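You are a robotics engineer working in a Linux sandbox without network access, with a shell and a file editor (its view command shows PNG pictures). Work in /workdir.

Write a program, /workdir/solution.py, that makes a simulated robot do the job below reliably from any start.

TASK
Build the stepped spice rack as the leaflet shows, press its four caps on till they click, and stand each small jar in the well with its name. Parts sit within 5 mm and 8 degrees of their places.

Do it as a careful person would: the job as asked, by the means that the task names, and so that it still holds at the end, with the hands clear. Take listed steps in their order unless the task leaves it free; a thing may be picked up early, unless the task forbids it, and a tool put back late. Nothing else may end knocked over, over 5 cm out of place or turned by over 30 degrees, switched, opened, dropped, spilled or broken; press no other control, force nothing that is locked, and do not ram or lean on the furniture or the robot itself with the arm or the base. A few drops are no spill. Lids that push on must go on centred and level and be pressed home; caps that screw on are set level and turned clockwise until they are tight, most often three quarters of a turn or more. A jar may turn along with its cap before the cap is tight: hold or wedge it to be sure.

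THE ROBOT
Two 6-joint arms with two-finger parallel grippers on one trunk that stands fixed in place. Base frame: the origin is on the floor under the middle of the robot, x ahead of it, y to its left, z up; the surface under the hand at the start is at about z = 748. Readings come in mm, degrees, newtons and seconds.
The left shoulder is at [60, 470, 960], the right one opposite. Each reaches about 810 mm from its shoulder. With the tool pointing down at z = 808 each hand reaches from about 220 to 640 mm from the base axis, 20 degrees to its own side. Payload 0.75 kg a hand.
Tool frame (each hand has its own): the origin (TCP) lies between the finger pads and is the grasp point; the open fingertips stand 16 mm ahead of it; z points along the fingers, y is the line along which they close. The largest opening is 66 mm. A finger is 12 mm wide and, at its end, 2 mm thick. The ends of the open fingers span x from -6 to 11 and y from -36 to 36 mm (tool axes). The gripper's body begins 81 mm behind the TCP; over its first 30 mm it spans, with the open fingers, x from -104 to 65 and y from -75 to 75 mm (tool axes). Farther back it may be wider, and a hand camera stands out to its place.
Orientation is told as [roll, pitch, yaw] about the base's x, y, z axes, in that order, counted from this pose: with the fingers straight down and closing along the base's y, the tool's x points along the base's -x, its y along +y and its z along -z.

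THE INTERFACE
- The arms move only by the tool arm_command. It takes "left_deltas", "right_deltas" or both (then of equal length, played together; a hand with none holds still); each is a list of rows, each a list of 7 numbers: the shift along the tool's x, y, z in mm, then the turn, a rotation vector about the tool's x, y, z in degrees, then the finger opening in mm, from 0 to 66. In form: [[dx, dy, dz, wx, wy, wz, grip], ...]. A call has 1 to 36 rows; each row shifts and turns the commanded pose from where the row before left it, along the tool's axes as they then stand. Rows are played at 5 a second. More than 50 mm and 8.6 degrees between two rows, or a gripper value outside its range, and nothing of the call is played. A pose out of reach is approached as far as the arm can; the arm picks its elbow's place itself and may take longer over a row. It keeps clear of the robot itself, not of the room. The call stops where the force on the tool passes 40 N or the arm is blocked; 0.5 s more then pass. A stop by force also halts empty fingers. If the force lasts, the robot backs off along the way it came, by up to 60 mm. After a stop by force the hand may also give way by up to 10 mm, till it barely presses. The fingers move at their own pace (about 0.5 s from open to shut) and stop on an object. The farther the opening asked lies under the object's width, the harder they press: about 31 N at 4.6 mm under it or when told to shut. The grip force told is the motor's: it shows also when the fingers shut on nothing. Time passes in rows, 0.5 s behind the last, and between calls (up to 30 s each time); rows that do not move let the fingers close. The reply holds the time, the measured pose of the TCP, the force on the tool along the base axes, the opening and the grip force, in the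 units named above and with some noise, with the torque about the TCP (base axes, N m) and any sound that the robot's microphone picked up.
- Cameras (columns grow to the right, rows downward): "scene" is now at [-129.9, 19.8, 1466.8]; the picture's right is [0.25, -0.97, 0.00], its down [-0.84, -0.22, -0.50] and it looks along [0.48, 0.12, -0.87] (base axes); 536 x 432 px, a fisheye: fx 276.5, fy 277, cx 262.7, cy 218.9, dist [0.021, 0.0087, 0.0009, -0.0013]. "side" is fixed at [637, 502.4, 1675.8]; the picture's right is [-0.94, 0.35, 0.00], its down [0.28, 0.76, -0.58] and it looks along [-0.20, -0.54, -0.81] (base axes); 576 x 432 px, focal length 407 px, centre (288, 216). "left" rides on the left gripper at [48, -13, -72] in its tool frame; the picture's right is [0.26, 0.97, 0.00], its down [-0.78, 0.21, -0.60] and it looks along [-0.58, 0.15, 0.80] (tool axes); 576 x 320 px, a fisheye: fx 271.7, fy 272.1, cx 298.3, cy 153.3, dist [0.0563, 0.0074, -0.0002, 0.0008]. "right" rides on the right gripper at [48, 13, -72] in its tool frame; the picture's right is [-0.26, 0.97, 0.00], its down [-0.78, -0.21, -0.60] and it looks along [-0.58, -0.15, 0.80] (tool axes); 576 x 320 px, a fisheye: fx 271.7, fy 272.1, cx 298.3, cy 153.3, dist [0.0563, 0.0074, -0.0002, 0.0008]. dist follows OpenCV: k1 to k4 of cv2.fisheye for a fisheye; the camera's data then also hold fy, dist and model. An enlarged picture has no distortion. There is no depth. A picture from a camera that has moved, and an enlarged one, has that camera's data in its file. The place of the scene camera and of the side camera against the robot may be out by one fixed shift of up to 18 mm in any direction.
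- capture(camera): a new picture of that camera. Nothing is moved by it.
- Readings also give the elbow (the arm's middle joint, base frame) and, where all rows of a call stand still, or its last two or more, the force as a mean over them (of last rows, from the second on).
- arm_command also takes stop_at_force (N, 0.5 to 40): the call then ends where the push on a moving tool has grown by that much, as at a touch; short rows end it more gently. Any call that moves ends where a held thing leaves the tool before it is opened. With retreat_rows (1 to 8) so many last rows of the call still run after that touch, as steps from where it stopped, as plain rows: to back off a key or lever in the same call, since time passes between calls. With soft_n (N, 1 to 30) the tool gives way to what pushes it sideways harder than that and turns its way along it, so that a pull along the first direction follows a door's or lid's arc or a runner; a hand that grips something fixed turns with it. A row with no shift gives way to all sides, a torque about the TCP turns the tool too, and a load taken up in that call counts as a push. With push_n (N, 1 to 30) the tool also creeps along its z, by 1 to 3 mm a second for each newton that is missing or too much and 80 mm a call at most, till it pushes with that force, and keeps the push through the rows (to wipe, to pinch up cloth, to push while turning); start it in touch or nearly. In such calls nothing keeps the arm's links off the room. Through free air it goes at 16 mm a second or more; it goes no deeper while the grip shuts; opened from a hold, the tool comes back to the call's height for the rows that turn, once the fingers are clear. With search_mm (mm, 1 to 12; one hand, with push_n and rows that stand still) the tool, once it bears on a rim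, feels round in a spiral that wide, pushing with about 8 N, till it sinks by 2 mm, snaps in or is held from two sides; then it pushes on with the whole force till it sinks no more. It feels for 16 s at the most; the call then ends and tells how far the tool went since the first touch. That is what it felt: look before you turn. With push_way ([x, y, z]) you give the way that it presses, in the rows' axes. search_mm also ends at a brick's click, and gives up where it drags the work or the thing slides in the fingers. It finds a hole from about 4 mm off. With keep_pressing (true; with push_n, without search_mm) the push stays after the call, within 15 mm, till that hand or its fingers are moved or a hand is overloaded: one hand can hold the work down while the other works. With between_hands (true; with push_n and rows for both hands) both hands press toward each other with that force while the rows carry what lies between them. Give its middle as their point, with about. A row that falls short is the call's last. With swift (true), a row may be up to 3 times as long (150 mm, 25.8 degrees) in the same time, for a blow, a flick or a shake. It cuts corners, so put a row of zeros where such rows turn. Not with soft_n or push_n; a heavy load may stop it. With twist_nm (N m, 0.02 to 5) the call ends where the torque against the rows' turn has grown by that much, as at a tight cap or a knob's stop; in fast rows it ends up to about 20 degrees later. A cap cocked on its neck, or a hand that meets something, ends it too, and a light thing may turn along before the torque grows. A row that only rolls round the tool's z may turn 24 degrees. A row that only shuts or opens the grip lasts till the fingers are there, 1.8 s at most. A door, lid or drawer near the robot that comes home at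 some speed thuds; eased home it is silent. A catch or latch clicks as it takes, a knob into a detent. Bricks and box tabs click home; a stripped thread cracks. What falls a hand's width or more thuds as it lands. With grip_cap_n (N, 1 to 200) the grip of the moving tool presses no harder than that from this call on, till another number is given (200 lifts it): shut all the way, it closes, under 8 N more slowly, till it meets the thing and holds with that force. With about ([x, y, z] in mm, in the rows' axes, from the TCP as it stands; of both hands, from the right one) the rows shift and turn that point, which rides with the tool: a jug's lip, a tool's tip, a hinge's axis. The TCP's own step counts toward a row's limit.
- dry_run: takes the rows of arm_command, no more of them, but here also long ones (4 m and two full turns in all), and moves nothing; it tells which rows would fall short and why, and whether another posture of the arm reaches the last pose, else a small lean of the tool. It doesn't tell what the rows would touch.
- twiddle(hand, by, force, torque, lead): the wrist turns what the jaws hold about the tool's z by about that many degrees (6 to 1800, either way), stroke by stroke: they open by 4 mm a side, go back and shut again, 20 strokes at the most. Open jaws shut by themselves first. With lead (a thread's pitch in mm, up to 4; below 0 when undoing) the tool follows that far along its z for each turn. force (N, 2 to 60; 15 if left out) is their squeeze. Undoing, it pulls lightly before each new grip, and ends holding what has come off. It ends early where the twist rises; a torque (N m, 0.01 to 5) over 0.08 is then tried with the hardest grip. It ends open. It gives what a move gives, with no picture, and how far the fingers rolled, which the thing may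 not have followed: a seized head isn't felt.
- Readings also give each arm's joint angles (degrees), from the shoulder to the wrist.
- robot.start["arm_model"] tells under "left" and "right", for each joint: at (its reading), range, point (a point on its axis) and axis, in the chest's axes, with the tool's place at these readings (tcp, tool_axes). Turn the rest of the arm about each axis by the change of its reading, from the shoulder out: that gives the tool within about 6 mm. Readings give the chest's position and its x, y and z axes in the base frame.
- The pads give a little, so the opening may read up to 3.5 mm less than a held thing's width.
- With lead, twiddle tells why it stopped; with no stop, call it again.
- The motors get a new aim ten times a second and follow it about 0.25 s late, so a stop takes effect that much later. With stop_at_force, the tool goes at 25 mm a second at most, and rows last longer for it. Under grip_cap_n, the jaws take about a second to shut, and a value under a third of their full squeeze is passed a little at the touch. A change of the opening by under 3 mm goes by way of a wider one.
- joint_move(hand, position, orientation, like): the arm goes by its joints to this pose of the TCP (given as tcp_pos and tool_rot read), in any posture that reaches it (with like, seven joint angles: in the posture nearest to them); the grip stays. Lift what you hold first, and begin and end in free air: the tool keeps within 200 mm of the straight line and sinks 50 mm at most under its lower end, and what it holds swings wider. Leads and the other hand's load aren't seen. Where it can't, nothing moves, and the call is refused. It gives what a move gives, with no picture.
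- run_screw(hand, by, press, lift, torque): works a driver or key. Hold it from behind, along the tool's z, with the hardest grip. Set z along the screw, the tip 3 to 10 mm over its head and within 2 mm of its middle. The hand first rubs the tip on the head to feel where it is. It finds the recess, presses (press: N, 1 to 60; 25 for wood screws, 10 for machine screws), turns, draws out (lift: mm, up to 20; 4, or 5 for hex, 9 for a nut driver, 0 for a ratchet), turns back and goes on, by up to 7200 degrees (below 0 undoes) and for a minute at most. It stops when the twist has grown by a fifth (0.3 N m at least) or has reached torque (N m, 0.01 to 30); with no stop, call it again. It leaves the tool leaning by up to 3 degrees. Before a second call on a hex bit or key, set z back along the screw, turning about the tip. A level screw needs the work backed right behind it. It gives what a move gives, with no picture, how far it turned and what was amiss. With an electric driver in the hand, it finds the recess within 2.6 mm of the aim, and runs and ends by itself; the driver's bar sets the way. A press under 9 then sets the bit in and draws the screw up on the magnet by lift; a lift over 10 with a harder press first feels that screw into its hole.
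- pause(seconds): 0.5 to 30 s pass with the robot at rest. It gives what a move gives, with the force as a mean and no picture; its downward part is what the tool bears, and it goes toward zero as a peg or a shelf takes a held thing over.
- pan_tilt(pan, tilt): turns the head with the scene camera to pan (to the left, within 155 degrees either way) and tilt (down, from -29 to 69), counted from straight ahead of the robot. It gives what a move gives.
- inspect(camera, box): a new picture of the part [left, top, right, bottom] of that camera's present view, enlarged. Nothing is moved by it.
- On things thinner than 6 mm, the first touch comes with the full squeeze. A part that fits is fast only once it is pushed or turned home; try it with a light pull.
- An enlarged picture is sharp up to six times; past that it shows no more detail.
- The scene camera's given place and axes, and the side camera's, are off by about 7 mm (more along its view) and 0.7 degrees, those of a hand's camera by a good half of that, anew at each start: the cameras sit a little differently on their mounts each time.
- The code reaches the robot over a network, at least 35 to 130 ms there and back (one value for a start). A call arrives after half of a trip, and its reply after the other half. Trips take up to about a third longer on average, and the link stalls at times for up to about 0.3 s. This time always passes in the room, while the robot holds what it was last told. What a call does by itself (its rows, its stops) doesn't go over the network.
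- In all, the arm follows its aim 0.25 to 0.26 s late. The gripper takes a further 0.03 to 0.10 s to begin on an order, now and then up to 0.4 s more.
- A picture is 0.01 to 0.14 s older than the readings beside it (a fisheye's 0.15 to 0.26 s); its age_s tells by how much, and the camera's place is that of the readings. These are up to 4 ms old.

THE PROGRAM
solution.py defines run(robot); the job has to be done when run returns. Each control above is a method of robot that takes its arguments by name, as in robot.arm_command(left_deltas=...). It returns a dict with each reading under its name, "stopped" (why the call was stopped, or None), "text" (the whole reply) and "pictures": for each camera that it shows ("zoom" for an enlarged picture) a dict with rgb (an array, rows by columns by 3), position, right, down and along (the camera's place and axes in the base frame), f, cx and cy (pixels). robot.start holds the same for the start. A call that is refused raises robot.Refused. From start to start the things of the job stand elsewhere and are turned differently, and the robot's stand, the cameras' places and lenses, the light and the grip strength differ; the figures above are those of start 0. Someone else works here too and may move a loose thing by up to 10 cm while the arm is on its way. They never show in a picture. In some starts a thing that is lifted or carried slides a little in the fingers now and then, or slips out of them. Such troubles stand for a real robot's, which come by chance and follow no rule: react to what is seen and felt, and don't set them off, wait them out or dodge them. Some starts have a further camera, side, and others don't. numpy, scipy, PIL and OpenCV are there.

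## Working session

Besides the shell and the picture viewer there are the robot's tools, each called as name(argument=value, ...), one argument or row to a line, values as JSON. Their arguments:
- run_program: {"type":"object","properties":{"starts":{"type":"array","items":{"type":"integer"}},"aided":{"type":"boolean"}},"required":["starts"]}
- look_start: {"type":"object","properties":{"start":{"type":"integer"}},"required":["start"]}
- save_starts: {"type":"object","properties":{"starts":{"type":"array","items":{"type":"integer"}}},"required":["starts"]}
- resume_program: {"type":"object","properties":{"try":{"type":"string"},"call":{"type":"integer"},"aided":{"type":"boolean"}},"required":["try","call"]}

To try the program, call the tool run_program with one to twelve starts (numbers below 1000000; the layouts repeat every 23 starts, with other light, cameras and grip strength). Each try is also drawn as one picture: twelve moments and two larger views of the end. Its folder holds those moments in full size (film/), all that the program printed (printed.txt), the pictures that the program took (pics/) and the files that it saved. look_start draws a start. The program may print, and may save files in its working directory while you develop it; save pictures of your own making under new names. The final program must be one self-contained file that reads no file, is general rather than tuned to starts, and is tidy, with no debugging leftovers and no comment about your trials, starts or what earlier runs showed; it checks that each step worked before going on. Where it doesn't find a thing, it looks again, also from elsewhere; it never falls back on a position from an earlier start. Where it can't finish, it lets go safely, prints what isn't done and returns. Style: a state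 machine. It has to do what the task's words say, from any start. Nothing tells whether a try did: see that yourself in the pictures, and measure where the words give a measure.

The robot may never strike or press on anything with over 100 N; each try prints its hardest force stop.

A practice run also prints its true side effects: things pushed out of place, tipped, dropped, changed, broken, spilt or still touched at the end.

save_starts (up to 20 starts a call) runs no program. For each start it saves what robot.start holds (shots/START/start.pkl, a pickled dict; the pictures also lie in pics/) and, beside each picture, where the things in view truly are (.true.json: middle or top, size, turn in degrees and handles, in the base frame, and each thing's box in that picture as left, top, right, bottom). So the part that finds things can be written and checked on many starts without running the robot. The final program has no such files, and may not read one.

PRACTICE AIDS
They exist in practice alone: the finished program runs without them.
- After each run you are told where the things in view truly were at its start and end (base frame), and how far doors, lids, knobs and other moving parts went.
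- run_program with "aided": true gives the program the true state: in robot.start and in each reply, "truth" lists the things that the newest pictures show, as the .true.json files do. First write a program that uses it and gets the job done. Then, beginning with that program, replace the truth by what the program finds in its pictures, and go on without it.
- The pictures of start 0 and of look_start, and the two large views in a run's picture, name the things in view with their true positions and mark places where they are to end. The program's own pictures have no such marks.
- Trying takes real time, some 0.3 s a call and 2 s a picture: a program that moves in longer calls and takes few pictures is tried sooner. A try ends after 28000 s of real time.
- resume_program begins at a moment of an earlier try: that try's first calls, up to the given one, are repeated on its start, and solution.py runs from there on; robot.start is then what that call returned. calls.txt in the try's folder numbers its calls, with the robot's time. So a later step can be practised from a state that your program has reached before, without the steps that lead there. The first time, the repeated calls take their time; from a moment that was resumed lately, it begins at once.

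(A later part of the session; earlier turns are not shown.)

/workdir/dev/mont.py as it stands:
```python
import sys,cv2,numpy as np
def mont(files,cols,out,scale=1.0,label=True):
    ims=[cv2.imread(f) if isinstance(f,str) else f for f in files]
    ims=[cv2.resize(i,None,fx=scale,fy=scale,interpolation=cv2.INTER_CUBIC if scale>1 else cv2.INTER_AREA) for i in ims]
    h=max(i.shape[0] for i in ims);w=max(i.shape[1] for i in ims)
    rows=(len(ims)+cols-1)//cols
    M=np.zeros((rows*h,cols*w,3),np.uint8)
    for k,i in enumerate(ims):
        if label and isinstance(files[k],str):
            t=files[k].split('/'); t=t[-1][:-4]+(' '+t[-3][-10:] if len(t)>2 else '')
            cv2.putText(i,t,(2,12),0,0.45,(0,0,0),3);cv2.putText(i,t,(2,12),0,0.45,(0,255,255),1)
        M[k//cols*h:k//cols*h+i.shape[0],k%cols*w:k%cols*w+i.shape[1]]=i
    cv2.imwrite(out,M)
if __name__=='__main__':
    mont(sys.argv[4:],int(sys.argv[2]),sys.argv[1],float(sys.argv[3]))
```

View /workdir/v/a.png

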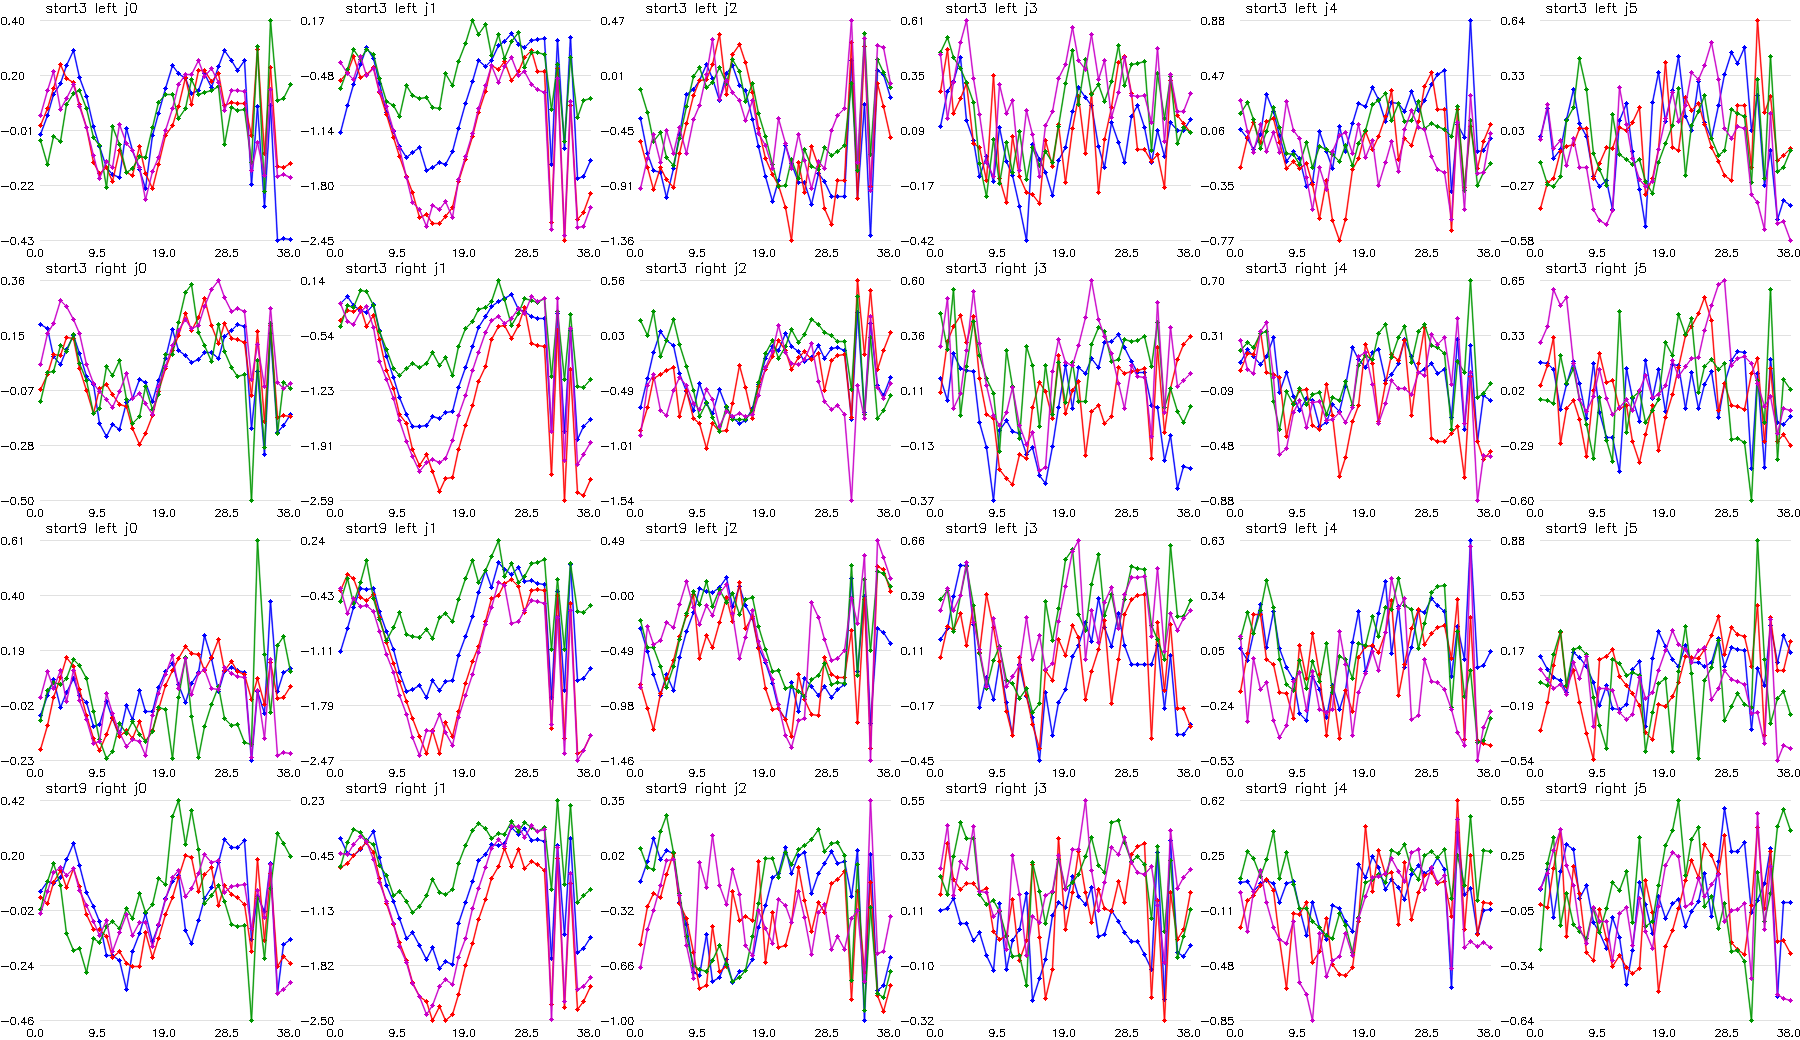

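View /workdir/v/b.png

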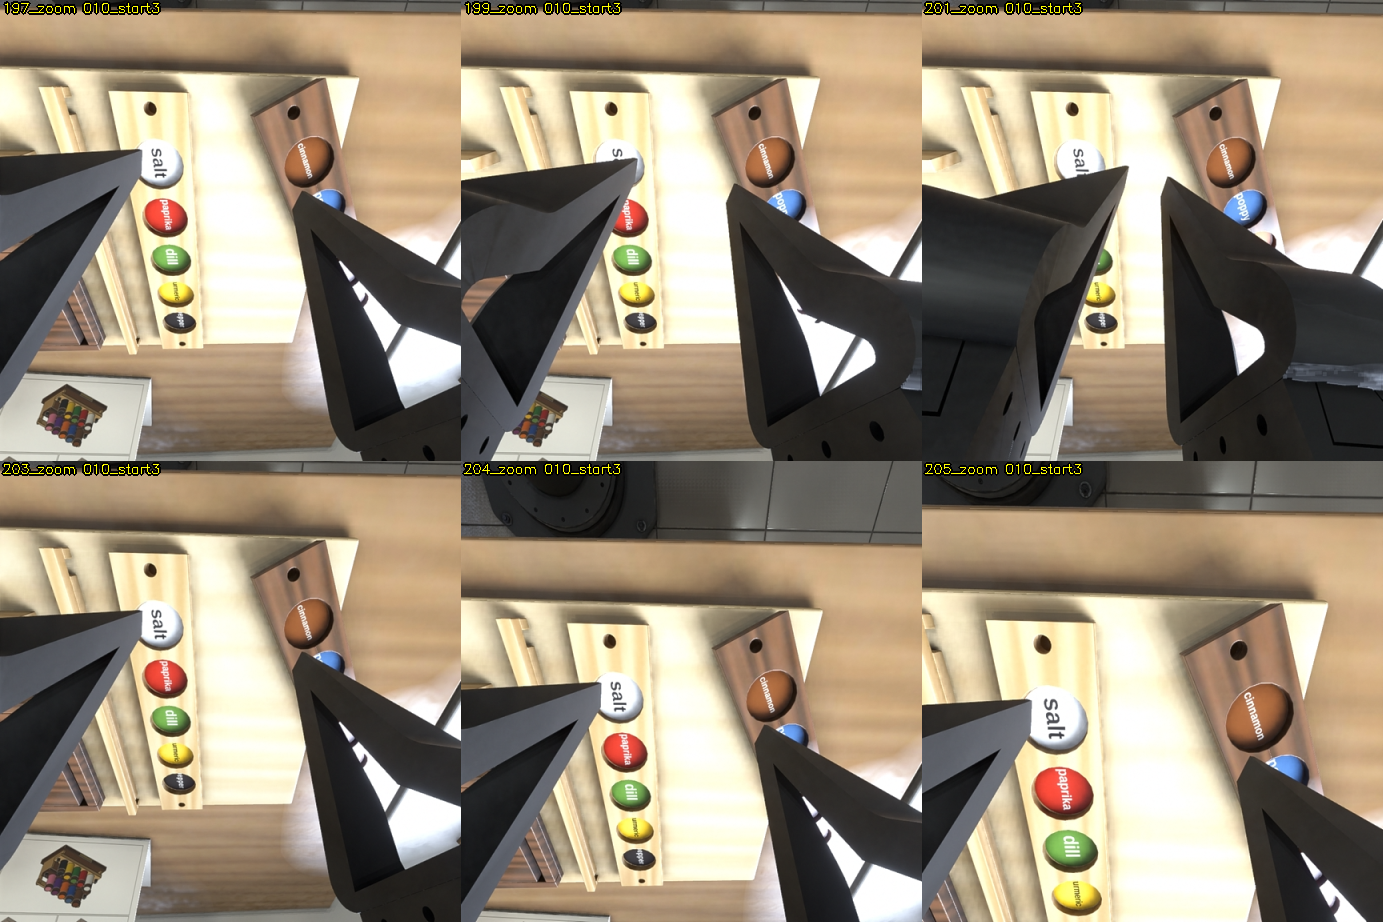

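```bash
cd /workdir; ls dev dev/parts runs; wc -l dev/parts/*
```

```text
dev:
__pycache__
cam22.pkl
kitparam.py
lib.py
lst.py
mont.py
parts
plot.py
raw.py
t1.py
t2.py
t3.py
t4.py
t5.py
t6.py
t6b.py
t7.py
t8.py
t9.py
views.pkl
viz.py

dev/parts:
p10_geometry.py
p20_kinematics.py
p30_shapes.py
p40_fitting.py

runs:
002_start1
004_start0
005_start0
006_start11
006_start12
006_start14
006_start2
007_start0
007_start13
007_start22
008_start0
009_start3
009_start9
010_start3
010_start9
   86 dev/parts/p10_geometry.py
   77 dev/parts/p20_kinematics.py
  122 dev/parts/p30_shapes.py
  249 dev/parts/p40_fitting.py
  534 total
```

```bash
cd /workdir/dev; cat parts/p10_geometry.py parts/p20_kinematics.py parts/p30_shapes.py
```

```text
import math

import cv2
import numpy as np
from scipy.spatial.transform import Rotation

# ----------------------------------------------------------------------------------------------
# Rigid poses (4 x 4 matrices, millimetres)
# ----------------------------------------------------------------------------------------------

UP = np.array([0.0, 0.0, 1.0])
FINGERS_DOWN = np.diag([-1.0, 1.0, -1.0])


def unit(v):
    v = np.asarray(v, float)
    return v / np.maximum(np.linalg.norm(v, axis=-1, keepdims=True), 1e-12)


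def length(v):
    return float(np.linalg.norm(v))


def wrap(degrees):
    return (degrees + 180.0) % 360.0 - 180.0


def rotation(vector):
    """Rotation matrix of a rotation vector in degrees."""
    return cv2.Rodrigues(np.radians(np.asarray(vector, float)))[0]


def rotation_vector(matrix):
    return np.degrees(Rotation.from_matrix(matrix).as_rotvec())


def pose(position=(0, 0, 0), axes=None):
    result = np.eye(4)
    result[:3, 3] = position
    if axes is not None:
        result[:3, :3] = axes
    return result


def flat_pose(x, y, z, yaw):
    return pose((x, y, z), rotation((0, 0, yaw)))


def inverse(frame):
    return pose(-frame[:3, :3].T @ frame[:3, 3], frame[:3, :3].T)


def place(frame, points):
    return np.asarray(points, float) @ frame[:3, :3].T + frame[:3, 3]


def shifted(frame, offset):
    return pose(frame[:3, 3] + offset, frame[:3, :3])


def nudged(frame, twist, centre=None):
    """The frame shifted by twist[:3] and turned by twist[3:] about a centre, in world axes."""
    centre = frame[:3, 3] if centre is None else centre
    turn = rotation(twist[3:])
    return pose(centre + twist[:3] + turn @ (frame[:3, 3] - centre), turn @ frame[:3, :3])


def twist_between(start, end):
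    """The twist for which nudged(start, twist) is end."""
    return np.r_[end[:3, 3] - start[:3, 3], rotation_vector(end[:3, :3] @ start[:3, :3].T)]


def yaw_of(frame):
    return math.degrees(math.atan2(frame[1, 0], frame[0, 0]))


def lean_of(frame):
    """Degrees between the frame's z axis and the vertical."""
    return math.degrees(math.acos(np.clip(frame[2, 2], -1.0, 1.0)))


def tool_axes(heading, tilt=0.0):
    """Fingers down, then tilted forward toward the heading; the hand camera trails behind."""
    return rotation((0, 0, heading)) @ rotation((0, -tilt, 0)) @ FINGERS_DOWN


# ----------------------------------------------------------------------------------------------
# Arm kinematics
# ----------------------------------------------------------------------------------------------

HANDS = ("left", "right")
UPPER_ARM = np.array([60.0, 0.0, 300.0])
FOREARM = 300.0
WRIST_TO_TCP = 200.0
JOINT_LOW = np.array([-170.0, -100.0, 6.0, -170.0, -100.0, -170.0])
JOINT_HIGH = np.array([170.0, 68.0, 174.0, 170.0, 122.0, 170.0])


def about_y(degrees):
    c, s = math.cos(math.radians(degrees)), math.sin(math.radians(degrees))
    return np.array([[c, 0.0, s], [0.0, 1.0, 0.0], [-s, 0.0, c]])


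def about_z(degrees):
    c, s = math.cos(math.radians(degrees)), math.sin(math.radians(degrees))
    return np.array([[c, -s, 0.0], [s, c, 0.0], [0.0, 0.0, 1.0]])


class Linkage:
    """One arm: waist, shoulder, elbow, forearm roll, wrist pitch and tool roll, in degrees."""

    def __init__(self, shoulder, mirrored):
        self.shoulder = np.asarray(shoulder, float)
        self.sign = -1.0 if mirrored else 1.0

    def chain(self, q):
        """Tool pose, a point on each joint's axis, and each axis."""
        s = self.sign
        waist = about_z(s * q[0])
        upper = waist @ about_y(q[1])
        fore = upper @ about_y(q[2])
        rolled = fore @ about_z(s * q[3])
        hand = rolled @ about_y(q[4])
        elbow = self.shoulder + upper @ UPPER_ARM
        wrist = elbow + FOREARM * fore[:, 2]
        tool = pose(wrist + WRIST_TO_TCP * hand[:, 2], hand @ about_z(s * q[5]))
        points = np.array([self.shoulder, self.shoulder, elbow, wrist, wrist, wrist])
        axes = np.array([s * UP, waist[:, 1], waist[:, 1], s * fore[:, 2], rolled[:, 1],
                         s * hand[:, 2]])
        return tool, points, axes

    def forward(self, q):
        return self.chain(q)[0]

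    def jacobian(self, q):
        """Tool twist (mm, degrees) for one degree of each joint."""
        tool, points, axes = self.chain(q)
        return np.vstack([np.radians(np.cross(axes, tool[:3, 3] - points)).T, axes.T])

    def stretch(self, tool):
        """Distance from the shoulder to the wrist."""
        return length(tool[:3, 3] - WRIST_TO_TCP * tool[:3, 2] - self.shoulder)

    def solve(self, tool):
        """Joint angles of the elbow-up posture, or None if the pose is out of reach."""
        reach = tool[:3, 3] - WRIST_TO_TCP * tool[:3, 2] - self.shoulder
        span, upper = length(reach), length(UPPER_ARM)
        if not 60.0 < span < upper + FOREARM:
            return None
        crook = math.degrees(math.atan2(UPPER_ARM[0], UPPER_ARM[2]))
        azimuth = math.degrees(math.atan2(reach[1], reach[0]))
        slope = math.degrees(math.atan2(math.hypot(reach[0], reach[1]), reach[2]))
        bend = math.degrees(math.acos((span**2 - upper**2 - FOREARM**2) / (2 * upper * FOREARM)))
        rise = math.degrees(math.acos((span**2 + upper**2 - FOREARM**2) / (2 * span * upper)))
        shoulder, elbow = slope - rise - crook, bend + crook
        wrist = (about_z(azimuth) @ about_y(shoulder + elbow)).T @ tool[:3, :3]
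        pitch = math.degrees(math.acos(np.clip(wrist[2, 2], -1.0, 1.0)))
        twist = math.degrees(math.atan2(wrist[1, 2], wrist[0, 2]))
        roll = math.degrees(math.atan2(wrist[2, 1], -wrist[2, 0]))
        s = self.sign
        return np.array([s * azimuth, shoulder, elbow, s * twist, pitch, s * roll])


# ----------------------------------------------------------------------------------------------
# Shapes: convex solids (for sight lines and clearance) and the outlines that a camera sees
# ----------------------------------------------------------------------------------------------

class Shape:
    """A body made of boxes and of solids of revolution about z, in its own frame."""

    def __init__(self):
        self.boxes, self.drums, self.lines, self.rings, self.turned = [], [], [], [], []

    def box(self, low, high, outlined=True):
        low, high = np.array(low, float), np.array(high, float)
        self.boxes.append((low, high))
        if outlined:
            self.prism([(low[0], low[2]), (high[0], low[2]), (high[0], high[2]),
                        (low[0], high[2])], low[1], high[1])
        return self

    def prism(self, profile, near, far):
        """Outline of an (x, z) profile drawn out along y."""
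        for y in (near, far):
            self.loop([(x, y, z) for x, z in profile])
        self.lines += [(np.array([x, near, z]), np.array([x, far, z])) for x, z in profile]
        return self

    def loop(self, corners):
        corners = np.array(corners, float)
        self.lines += list(zip(corners, np.roll(corners, -1, axis=0)))
        return self

    def drum(self, x, y, radius, bottom, top):
        self.drums.append((x, y, radius, bottom, top))
        return self

    def ring(self, x, y, z, radius):
        self.rings.append((np.array([x, y, z], float), radius))
        return self

    def lathe(self, x, y, profile):
        """Silhouette of a (radius, z) profile, given from the bottom up."""
        self.turned += [(np.array([x, y, 0.0]), a, b) for a, b in zip(profile, profile[1:])]
        return self

    def bounds(self):
        lows = [low for low, _ in self.boxes] + [(x - r, y - r, z) for x, y, r, z, _ in self.drums]
        highs = [top for _, top in self.boxes] + [(x + r, y + r, z) for x, y, r, _, z in self.drums]
        return np.min(lows, axis=0), np.max(highs, axis=0)

    def outline(self, eye, focal, pitch):
        """Points about pitch pixels apart on all edges, and half the edge piece at each."""
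        lines = list(self.lines)
        for centre, (r0, z0), (r1, z1) in self.turned:
            seen = eye - centre
            distance = math.hypot(seen[0], seen[1])
            facing = (r0 + (seen[2] - z0) * (r1 - r0) / (z1 - z0)) / max(distance, 1e-6)
            if abs(facing) < 1.0:
                for side in (-1.0, 1.0):
                    angle = math.atan2(seen[1], seen[0]) + side * math.acos(facing)
                    out = np.array([math.cos(angle), math.sin(angle), 0.0])
                    lines.append((centre + r0 * out + z0 * UP, centre + r1 * out + z1 * UP))
        points, halves = [], []
        for a, b in lines:
            ends = [np.linalg.norm(p - eye) for p in (a, (a + b) / 2, b)]
            count = int(np.clip(round(length(b - a) * focal / np.mean(ends) / pitch), 1, 60))
            points.append(a + np.outer((np.arange(count) + 0.5) / count, b - a))
            halves.append(np.tile((b - a) * 0.38 / count, (count, 1)))
        for centre, radius in self.rings:
            pixels = radius * focal / length(centre - eye)
            count = int(np.clip(2 * math.pi * pixels / pitch, 10, 48))
            angle = np.arange(count) * 2 * math.pi / count
            out = np.c_[np.cos(angle), np.sin(angle), np.zeros(count)]
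            half = radius * min(2.4 / count, math.sqrt(0.5 / pixels))
            points.append(centre + radius * out)
            halves.append(np.cross(UP, out) * half)
        if not points:
            return np.zeros((0, 3)), np.zeros((0, 3))
        return np.vstack(points), np.vstack(halves)

    def blocks(self, eye, points, margin):
        """Whether the solids, grown by margin, cut each sight line from the eye to a point."""
        ray = points - eye
        ray = np.where(np.abs(ray) < 1e-9, 1e-9, ray)
        hit = np.zeros(len(points), bool)
        for low, high in self.boxes:
            t0, t1 = (low - margin - eye) / ray, (high + margin - eye) / ray
            enter, leave = np.minimum(t0, t1).max(axis=1), np.maximum(t0, t1).min(axis=1)
            hit |= (enter < leave) & (enter < 1.0) & (leave > 0.0)
        for x, y, radius, bottom, top in self.drums:
            offset = eye[:2] - (x, y)
            a, b = (ray[:, :2] ** 2).sum(axis=1), ray[:, :2] @ offset
            root = b * b - a * (offset @ offset - (radius + margin) ** 2)
            width = np.sqrt(np.maximum(root, 0.0))
            t0, t1 = (bottom - margin - eye[2]) / ray[:, 2], (top + margin - eye[2]) / ray[:, 2]
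            enter = np.maximum((-b - width) / a, np.minimum(t0, t1))
            leave = np.minimum((-b + width) / a, np.maximum(t0, t1))
            hit |= (root > 0.0) & (enter < leave) & (enter < 1.0) & (leave > 0.0)
        return hit

    def distance(self, points):
        """Signed distance from each point to the solids."""
        nearest = np.full(len(points), np.inf)
        gaps = [np.maximum(low - points, points - high) for low, high in self.boxes]
        gaps += [np.c_[np.hypot(points[:, 0] - x, points[:, 1] - y) - radius,
                       np.maximum(bottom - points[:, 2], points[:, 2] - top)]
                 for x, y, radius, bottom, top in self.drums]
        for gap in gaps:
            outside = np.sqrt((np.maximum(gap, 0.0) ** 2).sum(axis=1))
            nearest = np.minimum(nearest, outside + np.minimum(gap.max(axis=1), 0.0))
        return nearest


class Body:
    """A shape at a pose."""

    def __init__(self, shape, frame, name=""):
        self.shape, self.frame, self.name = shape, frame, name

    @property
    def position(self):
        return self.frame[:3, 3]
```

```bash
cd /workdir/dev; cat parts/p40_fitting.py; cat lib.py raw.py viz.py kitparam.py
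```

```text
# ----------------------------------------------------------------------------------------------
# Pictures, and the fitting of known outlines to the edges in them
# ----------------------------------------------------------------------------------------------

class View:
    """One picture with its lens; frame is the camera's pose (x right, y down, z ahead)."""

    def __init__(self, picture, frame=None):
        self.rgb = np.ascontiguousarray(picture["rgb"][:, :, :3])
        self.height, self.width = self.rgb.shape[:2]
        self.focal = np.array([picture["f"], picture.get("fy", picture["f"])], float)
        self.centre = np.array([picture["cx"], picture["cy"]], float)
        self.fisheye = picture["dist"] if picture.get("model") == "fisheye" else None
        if self.fisheye is None:
            self.centre -= 0.5
        axes = np.array([picture["right"], picture["down"], picture["along"]], float).T
        left, _, right = np.linalg.svd(axes)
        self.told = pose(picture["position"], left @ right)
        self.frame = self.told if frame is None else frame
        self.tone = cv2.GaussianBlur(np.log(self.rgb.astype(np.float32) + 24.0), (0, 0), 0.7)
        self.blind = None
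        self.screens = []

    @property
    def position(self):
        return self.frame[:3, 3]

    def project(self, points):
        local = (np.asarray(points, float) - self.position) @ self.frame[:3, :3]
        if self.fisheye is None:
            flat = local[..., :2] / np.maximum(local[..., 2:], 1e-3)
        else:
            radius = np.maximum(np.linalg.norm(local[..., :2], axis=-1, keepdims=True), 1e-9)
            angle = np.arctan2(radius, local[..., 2:])
            bent = angle * np.polyval([*self.fisheye[::-1], 1.0], angle**2)
            flat = local[..., :2] * bent / radius
        return flat * self.focal + self.centre

    def rays(self, pixels):
        """World directions through pixels of an enlarged picture."""
        flat = (np.asarray(pixels, float) - self.centre) / self.focal
        return unit(np.concatenate([flat, np.ones_like(flat[..., :1])], -1) @ self.frame[:3, :3].T)

    def on_level(self, pixels, z):
        rays = self.rays(pixels)
        return self.position + rays * (z - self.position[2]) / rays[..., 2:]

    def inside(self, pixels, border=3.0):
        return ((pixels[..., 0] > border) & (pixels[..., 0] < self.width - 1 - border)
                & (pixels[..., 1] > border) & (pixels[..., 1] < self.height - 1 - border))

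    def sees(self, points, bodies, margin=-0.25):
        """Which points are in the picture and hidden by no body."""
        pixels = self.project(points)
        seen = self.inside(pixels)
        if self.blind is not None:
            at = pixels[seen].round().astype(int)
            seen[seen] = ~self.blind[at[:, 1], at[:, 0]]
        for body, grown in [(b, margin) for b in bodies] + self.screens:
            if seen.any():
                into = inverse(body.frame)
                seen[seen] = ~body.shape.blocks(place(into, self.position),
                                                place(into, points[seen]), grown)
        return seen

    def sample(self, image, pixels):
        grid = np.asarray(pixels, np.float32)
        flat = grid.reshape(-1, grid.shape[-2], 2) if grid.ndim > 2 else grid[None]
        values = cv2.remap(image, flat, None, cv2.INTER_LINEAR, borderMode=cv2.BORDER_REPLICATE)
        return values.reshape(grid.shape[:-1] + image.shape[2:])


def spread(shift=0.0, turn=0.0):
    """Six standard deviations as a matrix that maps unit normal numbers to a twist."""
    return np.diag(np.r_[np.broadcast_to(shift, 3), np.broadcast_to(turn, 3)].astype(float))


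def own_spread(frame, shift=0.0, turn=0.0):
    """As spread, along the frame's own axes."""
    return np.kron(np.eye(2), frame[:3, :3]) @ spread(shift, turn)


class Unknown:
    """One rigid displacement to be found, shared by some bodies or views."""

    def __init__(self, members, scatter, centre=None):
        self.members = members if isinstance(members, list) else [members]
        self.scatter = scatter[:, np.abs(scatter).max(axis=0) > 0.0]
        self.centre = self.members[0].position.copy() if centre is None else np.array(centre)
        self.twist = np.zeros(6)
        self.covariance = self.scatter @ self.scatter.T


class Fit:
    """Moves bodies and cameras until the bodies' outlines lie on edges in the pictures."""

    PITCH = 14.0
    EDGE_CONTRAST = 0.03
    EDGE_NOISE = 0.6

    def __init__(self, views, bodies, unknowns, screens=()):
        self.views, self.bodies, self.unknowns = views, bodies, unknowns
        self.screens = list(bodies) + list(screens)
        self.origin = {m: m.frame for u in unknowns for m in u.members}
        stops = np.cumsum([0] + [u.scatter.shape[1] for u in unknowns])
        self.slots = [slice(a, b) for a, b in zip(stops, stops[1:])]
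        self.state = np.zeros(stops[-1])
        self.covariance = np.eye(stops[-1])
        self.owner, self.matched = np.zeros(0, int), np.zeros(0, bool)
        self.random = np.random.default_rng(0)

    def apply(self, state):
        self.state = state
        for member, frame in self.origin.items():
            member.frame = frame
        for unknown, slot in zip(self.unknowns, self.slots):
            unknown.twist = unknown.scatter @ state[slot]
            for member in unknown.members:
                member.frame = nudged(member.frame, unknown.twist, unknown.centre)

    def probes(self, view):
        """Visible outline pieces: pixel, half length, normal, slope by state, and body."""
        points, halves, owner = [], [], []
        for index, body in enumerate(self.bodies):
            eye = place(inverse(body.frame), view.position)
            local, half = body.shape.outline(eye, view.focal[0], self.PITCH)
            points.append(place(body.frame, local))
            halves.append(half @ body.frame[:3, :3].T)
            owner.append(np.full(len(local), index))
        points, halves, owner = np.vstack(points), np.vstack(halves), np.concatenate(owner)
        keep = view.inside(view.project(points))
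        points, halves, owner = points[keep], halves[keep], owner[keep]
        ends = np.vstack([points - halves, points + halves])
        keep = view.sees(ends, self.screens).reshape(2, -1).all(axis=0)
        points, halves, owner = points[keep], halves[keep], owner[keep]
        pixels = view.project(points)
        along = view.project(points + halves) - pixels
        normal = unit(along[:, ::-1] * (1.0, -1.0))
        gain = np.stack([((view.project(points + step) - pixels) * normal).sum(axis=1) * 100.0
                         for step in np.eye(3) * 0.01], axis=1)
        slope = np.zeros((len(points), len(self.state)))
        for unknown, slot in zip(self.unknowns, self.slots):
            share = np.array([b in unknown.members for b in self.bodies], float)[owner]
            share -= view in unknown.members
            lever = np.radians(np.cross(points - unknown.centre - unknown.twist[:3], gain))
            slope[:, slot] = share[:, None] * (np.c_[gain, lever] @ unknown.scatter)
        keep = np.linalg.norm(along, axis=1) > 0.7
        return pixels[keep], along[keep], normal[keep], slope[keep], owner[keep]

    def measure(self, reach=None):
        """Edge strength across every visible piece of outline, up to reach pixels away."""
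        found = [(view, *self.probes(view)) for view in self.views]
        slope = np.vstack([f[4] for f in found])
        self.owner = np.concatenate([f[5] for f in found])
        self.matched = np.zeros(len(slope), bool)
        if len(slope) < 6:
            return None, None
        if reach is None:
            reach = int(np.clip(2.8 * np.percentile(np.linalg.norm(slope, axis=1), 85), 6, 110))
        across = np.arange(-reach - 1.0, reach + 2.0)[None, None, :, None]
        lengthwise = np.linspace(-1.0, 1.0, 7)[None, :, None, None]
        strengths = []
        for view, pixels, along, normal, _, _ in found:
            if len(pixels):
                grid = (pixels[:, None, None] + lengthwise * along[:, None, None]
                        + across * normal[:, None, None])
                profile = view.sample(view.tone, grid).mean(axis=1)
                step = np.sqrt((((profile[:, 2:] - profile[:, :-2]) / 2) ** 2).mean(axis=2))
                strengths.append(step * view.inside(grid[:, 3, 1:-1], 1.0))
        return slope, np.vstack(strengths)

    def peaks(self, strength):
        """Merit of each local maximum of edge strength (else zero) and its exact offset."""
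        before, here, after = strength[:, :-2], strength[:, 1:-1], strength[:, 2:]
        sharp = here - 0.7 * cv2.blur(strength, (9, 1))[:, 1:-1]
        merit = np.where((here >= before) & (here > after) & (sharp > 0.002),
                         sharp / (np.abs(sharp) + self.EDGE_CONTRAST / 3), 0.0)
        shift = 0.5 * (before - after) / np.minimum(before - 2 * here + after, -1e-9)
        middle = (merit.shape[1] - 1) // 2
        return merit, np.arange(-middle, middle + 1) + np.clip(shift, -0.5, 0.5)

    def search(self, starts):
        """Wide search: many trial displacements, each drawn onto ever nearer edges."""
        slope, strength = self.measure()
        if slope is None:
            return
        merit, offset = self.peaks(strength)
        rows, middle = np.arange(len(slope)), (merit.shape[1] - 1) // 2
        gap = np.arange(-middle, middle + 1)[:, None] - np.arange(-middle, middle + 1)
        trials = np.vstack([np.zeros((1, len(self.state))),
                            self.random.normal(0.0, 1.1, (starts, len(self.state))) - self.state])
        first = min(max(middle / 6.0, 1.5), 9.0)
        for width, survivors in zip(np.geomspace(first, 1.0, 5), (120, 60, 30, 12, 1)):
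            bell = np.exp(-0.5 * (gap / width) ** 2)
            mass = merit**2 @ bell
            pull = (merit**2 * offset) @ bell / np.maximum(mass, 1e-9)
            value = mass / (0.35 + mass)
            for refine in range(4):
                moved = trials @ slope.T
                at = np.clip(np.rint(moved).astype(int) + middle, 0, 2 * middle)
                weight = value[rows, at] * (np.abs(moved) <= middle)
                score = weight.sum(axis=1) - 0.5 * ((trials + self.state) ** 2).sum(axis=1)
                keep = np.argsort(-score)[:survivors if refine == 3 else 200]
                trials, moved, at, weight = trials[keep], moved[keep], at[keep], weight[keep]
                if refine < 3:
                    weight = weight / width**2
                    normal = np.einsum("tp,pi,pj->tij", weight, slope, slope, optimize=True)
                    push = (weight * (pull[rows, at] - moved)) @ slope - trials - self.state
                    normal += np.eye(len(self.state))
                    trials = trials + 1.5 * np.linalg.solve(normal, push[..., None])[..., 0]
        self.apply(self.state + trials[0])

    def polish(self, widths):
        """Weighted least squares on the nearest edges."""
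        slope, strength = self.measure(6)
        if slope is None:
            return
        merit, offset = self.peaks(strength)
        rows, change = np.arange(len(slope)), np.zeros(len(self.state))
        for width in widths:
            miss = offset - (slope @ change)[:, None]
            worth = merit * np.exp(-0.5 * (miss / width) ** 2)
            best = worth.argmax(axis=1)
            miss, weight = miss[rows, best], worth[rows, best] / self.EDGE_NOISE**2
            normal = (slope.T * weight) @ slope + np.eye(len(change))
            change += np.linalg.solve(normal, slope.T @ (weight * miss) - self.state - change)
        self.matched = (np.abs(miss) < 1.2) & (merit[rows, best] > 0.3)
        self.covariance = np.linalg.inv(normal)
        self.apply(self.state + change)

    def run(self, starts=1500):
        if starts:
            self.search(starts)
        self.polish((2.5, 2.0, 1.5, 1.2))
        self.polish((1.2, 1.0, 0.9))
        for unknown, slot in zip(self.unknowns, self.slots):
            unknown.covariance = unknown.scatter @ self.covariance[slot, slot] @ unknown.scatter.T
        return self

    def undo(self):
        self.apply(np.zeros(len(self.state)))

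    def support(self, body=None):
        """The share of the visible outline that lies on edges, and how many pieces do."""
        chosen = self.matched if body is None else self.matched[
            self.owner == self.bodies.index(body)]
        return (float(chosen.mean()) if len(chosen) else 0.0), int(chosen.sum())


"""dev: all parts in one namespace"""
import glob as _g, os as _o
for _f in sorted(_g.glob('/workdir/dev/parts/p*.py')):
    exec(compile(open(_f).read(), _f, 'exec'), globals())
import sys,pickle,time; sys.path.insert(0,'/workdir/dev')
from lib import *
def rpy(R): return Rotation.from_matrix(R@FINGERS_DOWN).as_euler('xyz',degrees=True).tolist()
def read(r,h): return pose(r[h+'_tcp_pos'],Rotation.from_euler('xyz',r[h+'_tool_rot'],degrees=True).as_matrix()@FINGERS_DOWN)
LK={'left':Linkage([60,470,960],True),'right':Linkage([60,-470,960],False)}
class Raw:
    def __init__(s,robot): s.r=robot; s.cmd={}; s.log=[]; s.grip={'left':66,'right':66}; s.last=robot.start
    def rec(s,kind,h,r,**k):
        s.log.append(dict(kind=kind,h=h,r=r,cmd={a:b.copy() for a,b in s.cmd.items()},**k)); 
        if 'left_tcp_pos' in r: s.last=r
        return r
    def jm(s,h,T):
        r=s.r.joint_move(hand=h,position=T[:3,3].tolist(),orientation=rpy(T[:3,:3])); s.cmd[h]=T.copy(); return s.rec('jm',h,r)
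    def go(s,h,T,step=40,still=0,grip=None,**k):
        if grip is not None: s.grip[h]=grip
        A=s.cmd[h]; tw=twist_between(A,T); n=max(1,int(np.ceil(max(length(tw[:3])/step,length(tw[3:])/8))))
        rows=[];P=A
        for i in range(1,n+1):
            N=nudged(A,tw*i/n); D=inverse(P)@N; rows.append([*D[:3,3],*rotation_vector(D[:3,:3]),s.grip[h]]); P=N
        rows+=[[0]*6+[s.grip[h]]]*still
        r=s.r.arm_command(**{h+'_deltas':[[float(x) for x in w] for w in rows]},**k); s.cmd[h]=T.copy(); 
        if r['stopped']: print('STOP',r['stopped'])
        return s.rec('go',h,r,n=n)
    def cap(s,c,**k): return s.rec('cap',c,s.r.capture(camera=c),state=s.last,**k)
    def zoom(s,c,box,**k): return s.rec('zoom',c,s.r.inspect(camera=c,box=[int(b) for b in box]),state=s.last,**k)
    def zoom_at(s,c,p,X,w,**k):
        d=np.array(X)-p['position']; x,y,z=d@p['right'],d@p['down'],d@p['along']
        rr=np.hypot(x,y); th=np.arctan2(rr,z); th=th*(1+p['dist'][0]*th**2+p['dist'][1]*th**4)
        u,v=p['cx']+p['f']*th*x/rr,p['cy']+p['f']*th*y/rr
        H,W=p['rgb'].shape[:2]
        return s.zoom(c,[max(0,u-w),max(0,v-w),min(W,u+w),min(H,v+w)],**k)
    def save(s): pickle.dump(s.log,open('log.pkl','wb'))
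from raw import *
from mont import mont
np.set_printoptions(linewidth=200,suppress=True,precision=2)
def draw(view,bodies,screens=(),scale=1,crop=None,col=(0,255,0)):
    im=cv2.resize(view.rgb[:,:,::-1],None,fx=scale,fy=scale,interpolation=cv2.INTER_CUBIC).copy()
    if bodies:
        F=Fit([view],bodies,[Unknown(view,spread(1,1))],screens)
        px,al,no,sl,ow=F.probes(view)
        for p,a in zip(px,al):
            A=((p-a*.6+.5)*scale-.5)*16;B=((p+a*.6+.5)*scale-.5)*16
            cv2.line(im,tuple(A.round().astype(int)),tuple(B.round().astype(int)),col,1,cv2.LINE_AA,4)
    if crop is not None: im=im[crop[1]*scale:crop[3]*scale,crop[0]*scale:crop[2]*scale]
    return im
def ortho(view,origin,ex,ey,rx,ry,res=0.25,grid=10):
    xs=np.arange(rx[0],rx[1],res);ys=np.arange(ry[1],ry[0],-res)
    P=np.array(origin)+xs[None,:,None]*np.array(ex)+ys[:,None,None]*np.array(ey)
    im=view.sample(view.rgb,view.project(P))[:,:,::-1].copy()
    for x in range(int(np.ceil(rx[0]/grid))*grid,int(rx[1]),grid):
        u=int(round((x-rx[0])/res))
        for y in range(int(np.ceil(ry[0]/grid))*grid,int(ry[1]),grid):
            v=int(round((ry[1]-y)/res)); cv2.drawMarker(im,(u,v),(0,255,0),0,5,1)
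        if x%(2*grid)==0: cv2.putText(im,str(x),(u-8,12),0,.4,(0,0,255),1)
    for y in range(int(np.ceil(ry[0]/grid))*grid,int(ry[1]),grid):
        cv2.putText(im,str(y),(0,int((ry[1]-y)/res)+4),0,.4,(0,0,255),1)
    return im
def pics(L,kind,h): return [e for e in L if e['kind']==kind and e['h']==h]
def pic(e): return list(e['r']['pictures'].values())[0]
from viz import *
PAR=dict(gx=75.8,gi=139.2,go=150.8,low=30,mid=78,step=-10,tow=52,n0=58,n1=69,nz=115,p0=-41,p1=21.5,pr=4,ph=24,hr=4.8,wr=21.5,ws=51,hy=145,ri=139.2,ro=150.8,rz=10,
 hl=30,hw=13,hh=12,bx0=-230,bx1=110,by0=-428,by1=428,jr=20,jl=56,jlab=18,jb=19.5,cr=9,ch=18,ct=6,cz=14)
def kit(p):
    g=type('P',(),p); K={}
    s=Shape().box((-88,-162,0),(88,162,20))
    for k in (1,-1): s.loop([(-g.gx,k*g.gi,20),(g.gx,k*g.gi,20),(g.gx,k*g.go,20),(-g.gx,k*g.go,20)])
    K['plinth']=s
    s=Shape().prism([(-75,0),(75,0),(75,125),(g.n1,125),(g.n1,g.nz),(g.n0,g.nz),(g.n0,125),(g.tow,125),(g.tow,g.mid),(g.step,g.mid),(g.step,g.low),(-75,g.low)],-5,5)
    for a,b,t in [(-75,75,g.low),(g.step,75,g.mid),(g.tow,75,g.nz),(g.tow,g.n0,125),(g.n1,75,125)]: s.box((a,-5,0),(b,5,t),False)
    for x,z in [(g.p0,g.low),(g.p1,g.mid)]: s.drum(x,0,g.pr,z,z+g.ph-2).lathe(x,0,[(g.pr,z),(g.pr,z+g.ph-4),(g.pr*.7,z+g.ph-1.2)])
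    K['side']=s
    s=Shape().box((-28,-156,0),(28,156,14))
    for k in range(-2,3): s.ring(0,k*g.ws,14,g.wr)
    for k in (1,-1): s.ring(0,k*g.hy,14,g.hr)
    K['shelf']=s
    K['rail']=s=Shape()
    s.box((-5,-158,g.rz),(5,158,20),False).box((-5,-g.ri,0),(5,g.ri,20),False).box((-5,g.ro,0),(5,158,20),False).box((-5,-158,0),(5,-g.ro,20),False)
    pr=[(-158,0),(-g.ro,0),(-g.ro,g.rz),(-g.ri,g.rz),(-g.ri,0),(g.ri,0),(g.ri,g.rz),(g.ro,g.rz),(g.ro,0),(158,0),(158,20),(-158,20)]
    for x in (-5,5): s.loop([(x,y,z) for y,z in pr])
    s.lines+=[(np.array([-5.,y,z]),np.array([5.,y,z])) for y,z in pr]
    K['holder']=Shape().box((-g.hl,5.5,0),(g.hl,g.hw,g.hh)).box((-g.hl,-g.hw,0),(g.hl,-5.5,g.hh))
    K['board']=Shape().box((g.bx0,g.by0,-12),(g.bx1,g.by1,0))
    K['jar']=Shape().drum(0,0,g.jb,0,g.jl).drum(0,0,g.jr,g.jl,70).ring(0,0,70,g.jr).ring(0,0,70,g.jlab).ring(0,0,g.jl,g.jr).ring(0,0,0,g.jb).lathe(0,0,[(g.jb,0),(g.jb,g.jl-5)]).lathe(0,0,[(g.jr,g.jl),(g.jr,70)])
    K['cap']=Shape().drum(0,0,g.cr,0,g.cz).drum(0,0,g.ct,0,g.ch).ring(0,0,g.ch,g.ct).ring(0,0,0,g.cr).lathe(0,0,[(g.cr,0),(g.cr,g.cz),(g.ct,g.ch)])
    return K
def truth(r):
    t=r['truth']; return t['things'] if isinstance(t,dict) else t
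def world(L,K):
    T={}
    for e in L:
        if 'truth' in e['r']:
            for t in truth(e['r']): T[(t['name'],round(t['centre'][1]/20))]=t
    B=[]
    for t in T.values():
        n=t['name'];x,y,z=t['centre']
        if t['tilt']: continue
        if 'plinth' in n: B+=[Body(K['plinth'],flat_pose(x,y,760,t['yaw']+90),'plinth'),Body(K['board'],flat_pose(x,y,760,0),'board')]
        elif 'side' in n: B+=[Body(K['side'],flat_pose(x,y,760,t['yaw']+90),'side'),Body(K['holder'],flat_pose(x,y,760,90),'holder')]
        elif 'shelf' in n: B.append(Body(K['shelf'],flat_pose(x,y,760,t['yaw']+90),'shelf'))
        elif 'rail' in n: B.append(Body(K['rail'],flat_pose(x,y,760,t['yaw']+90),'rail'))
        else: B.append(Body(K['jar'],flat_pose(x,y,z-35,0),'jar'))
    return B
```

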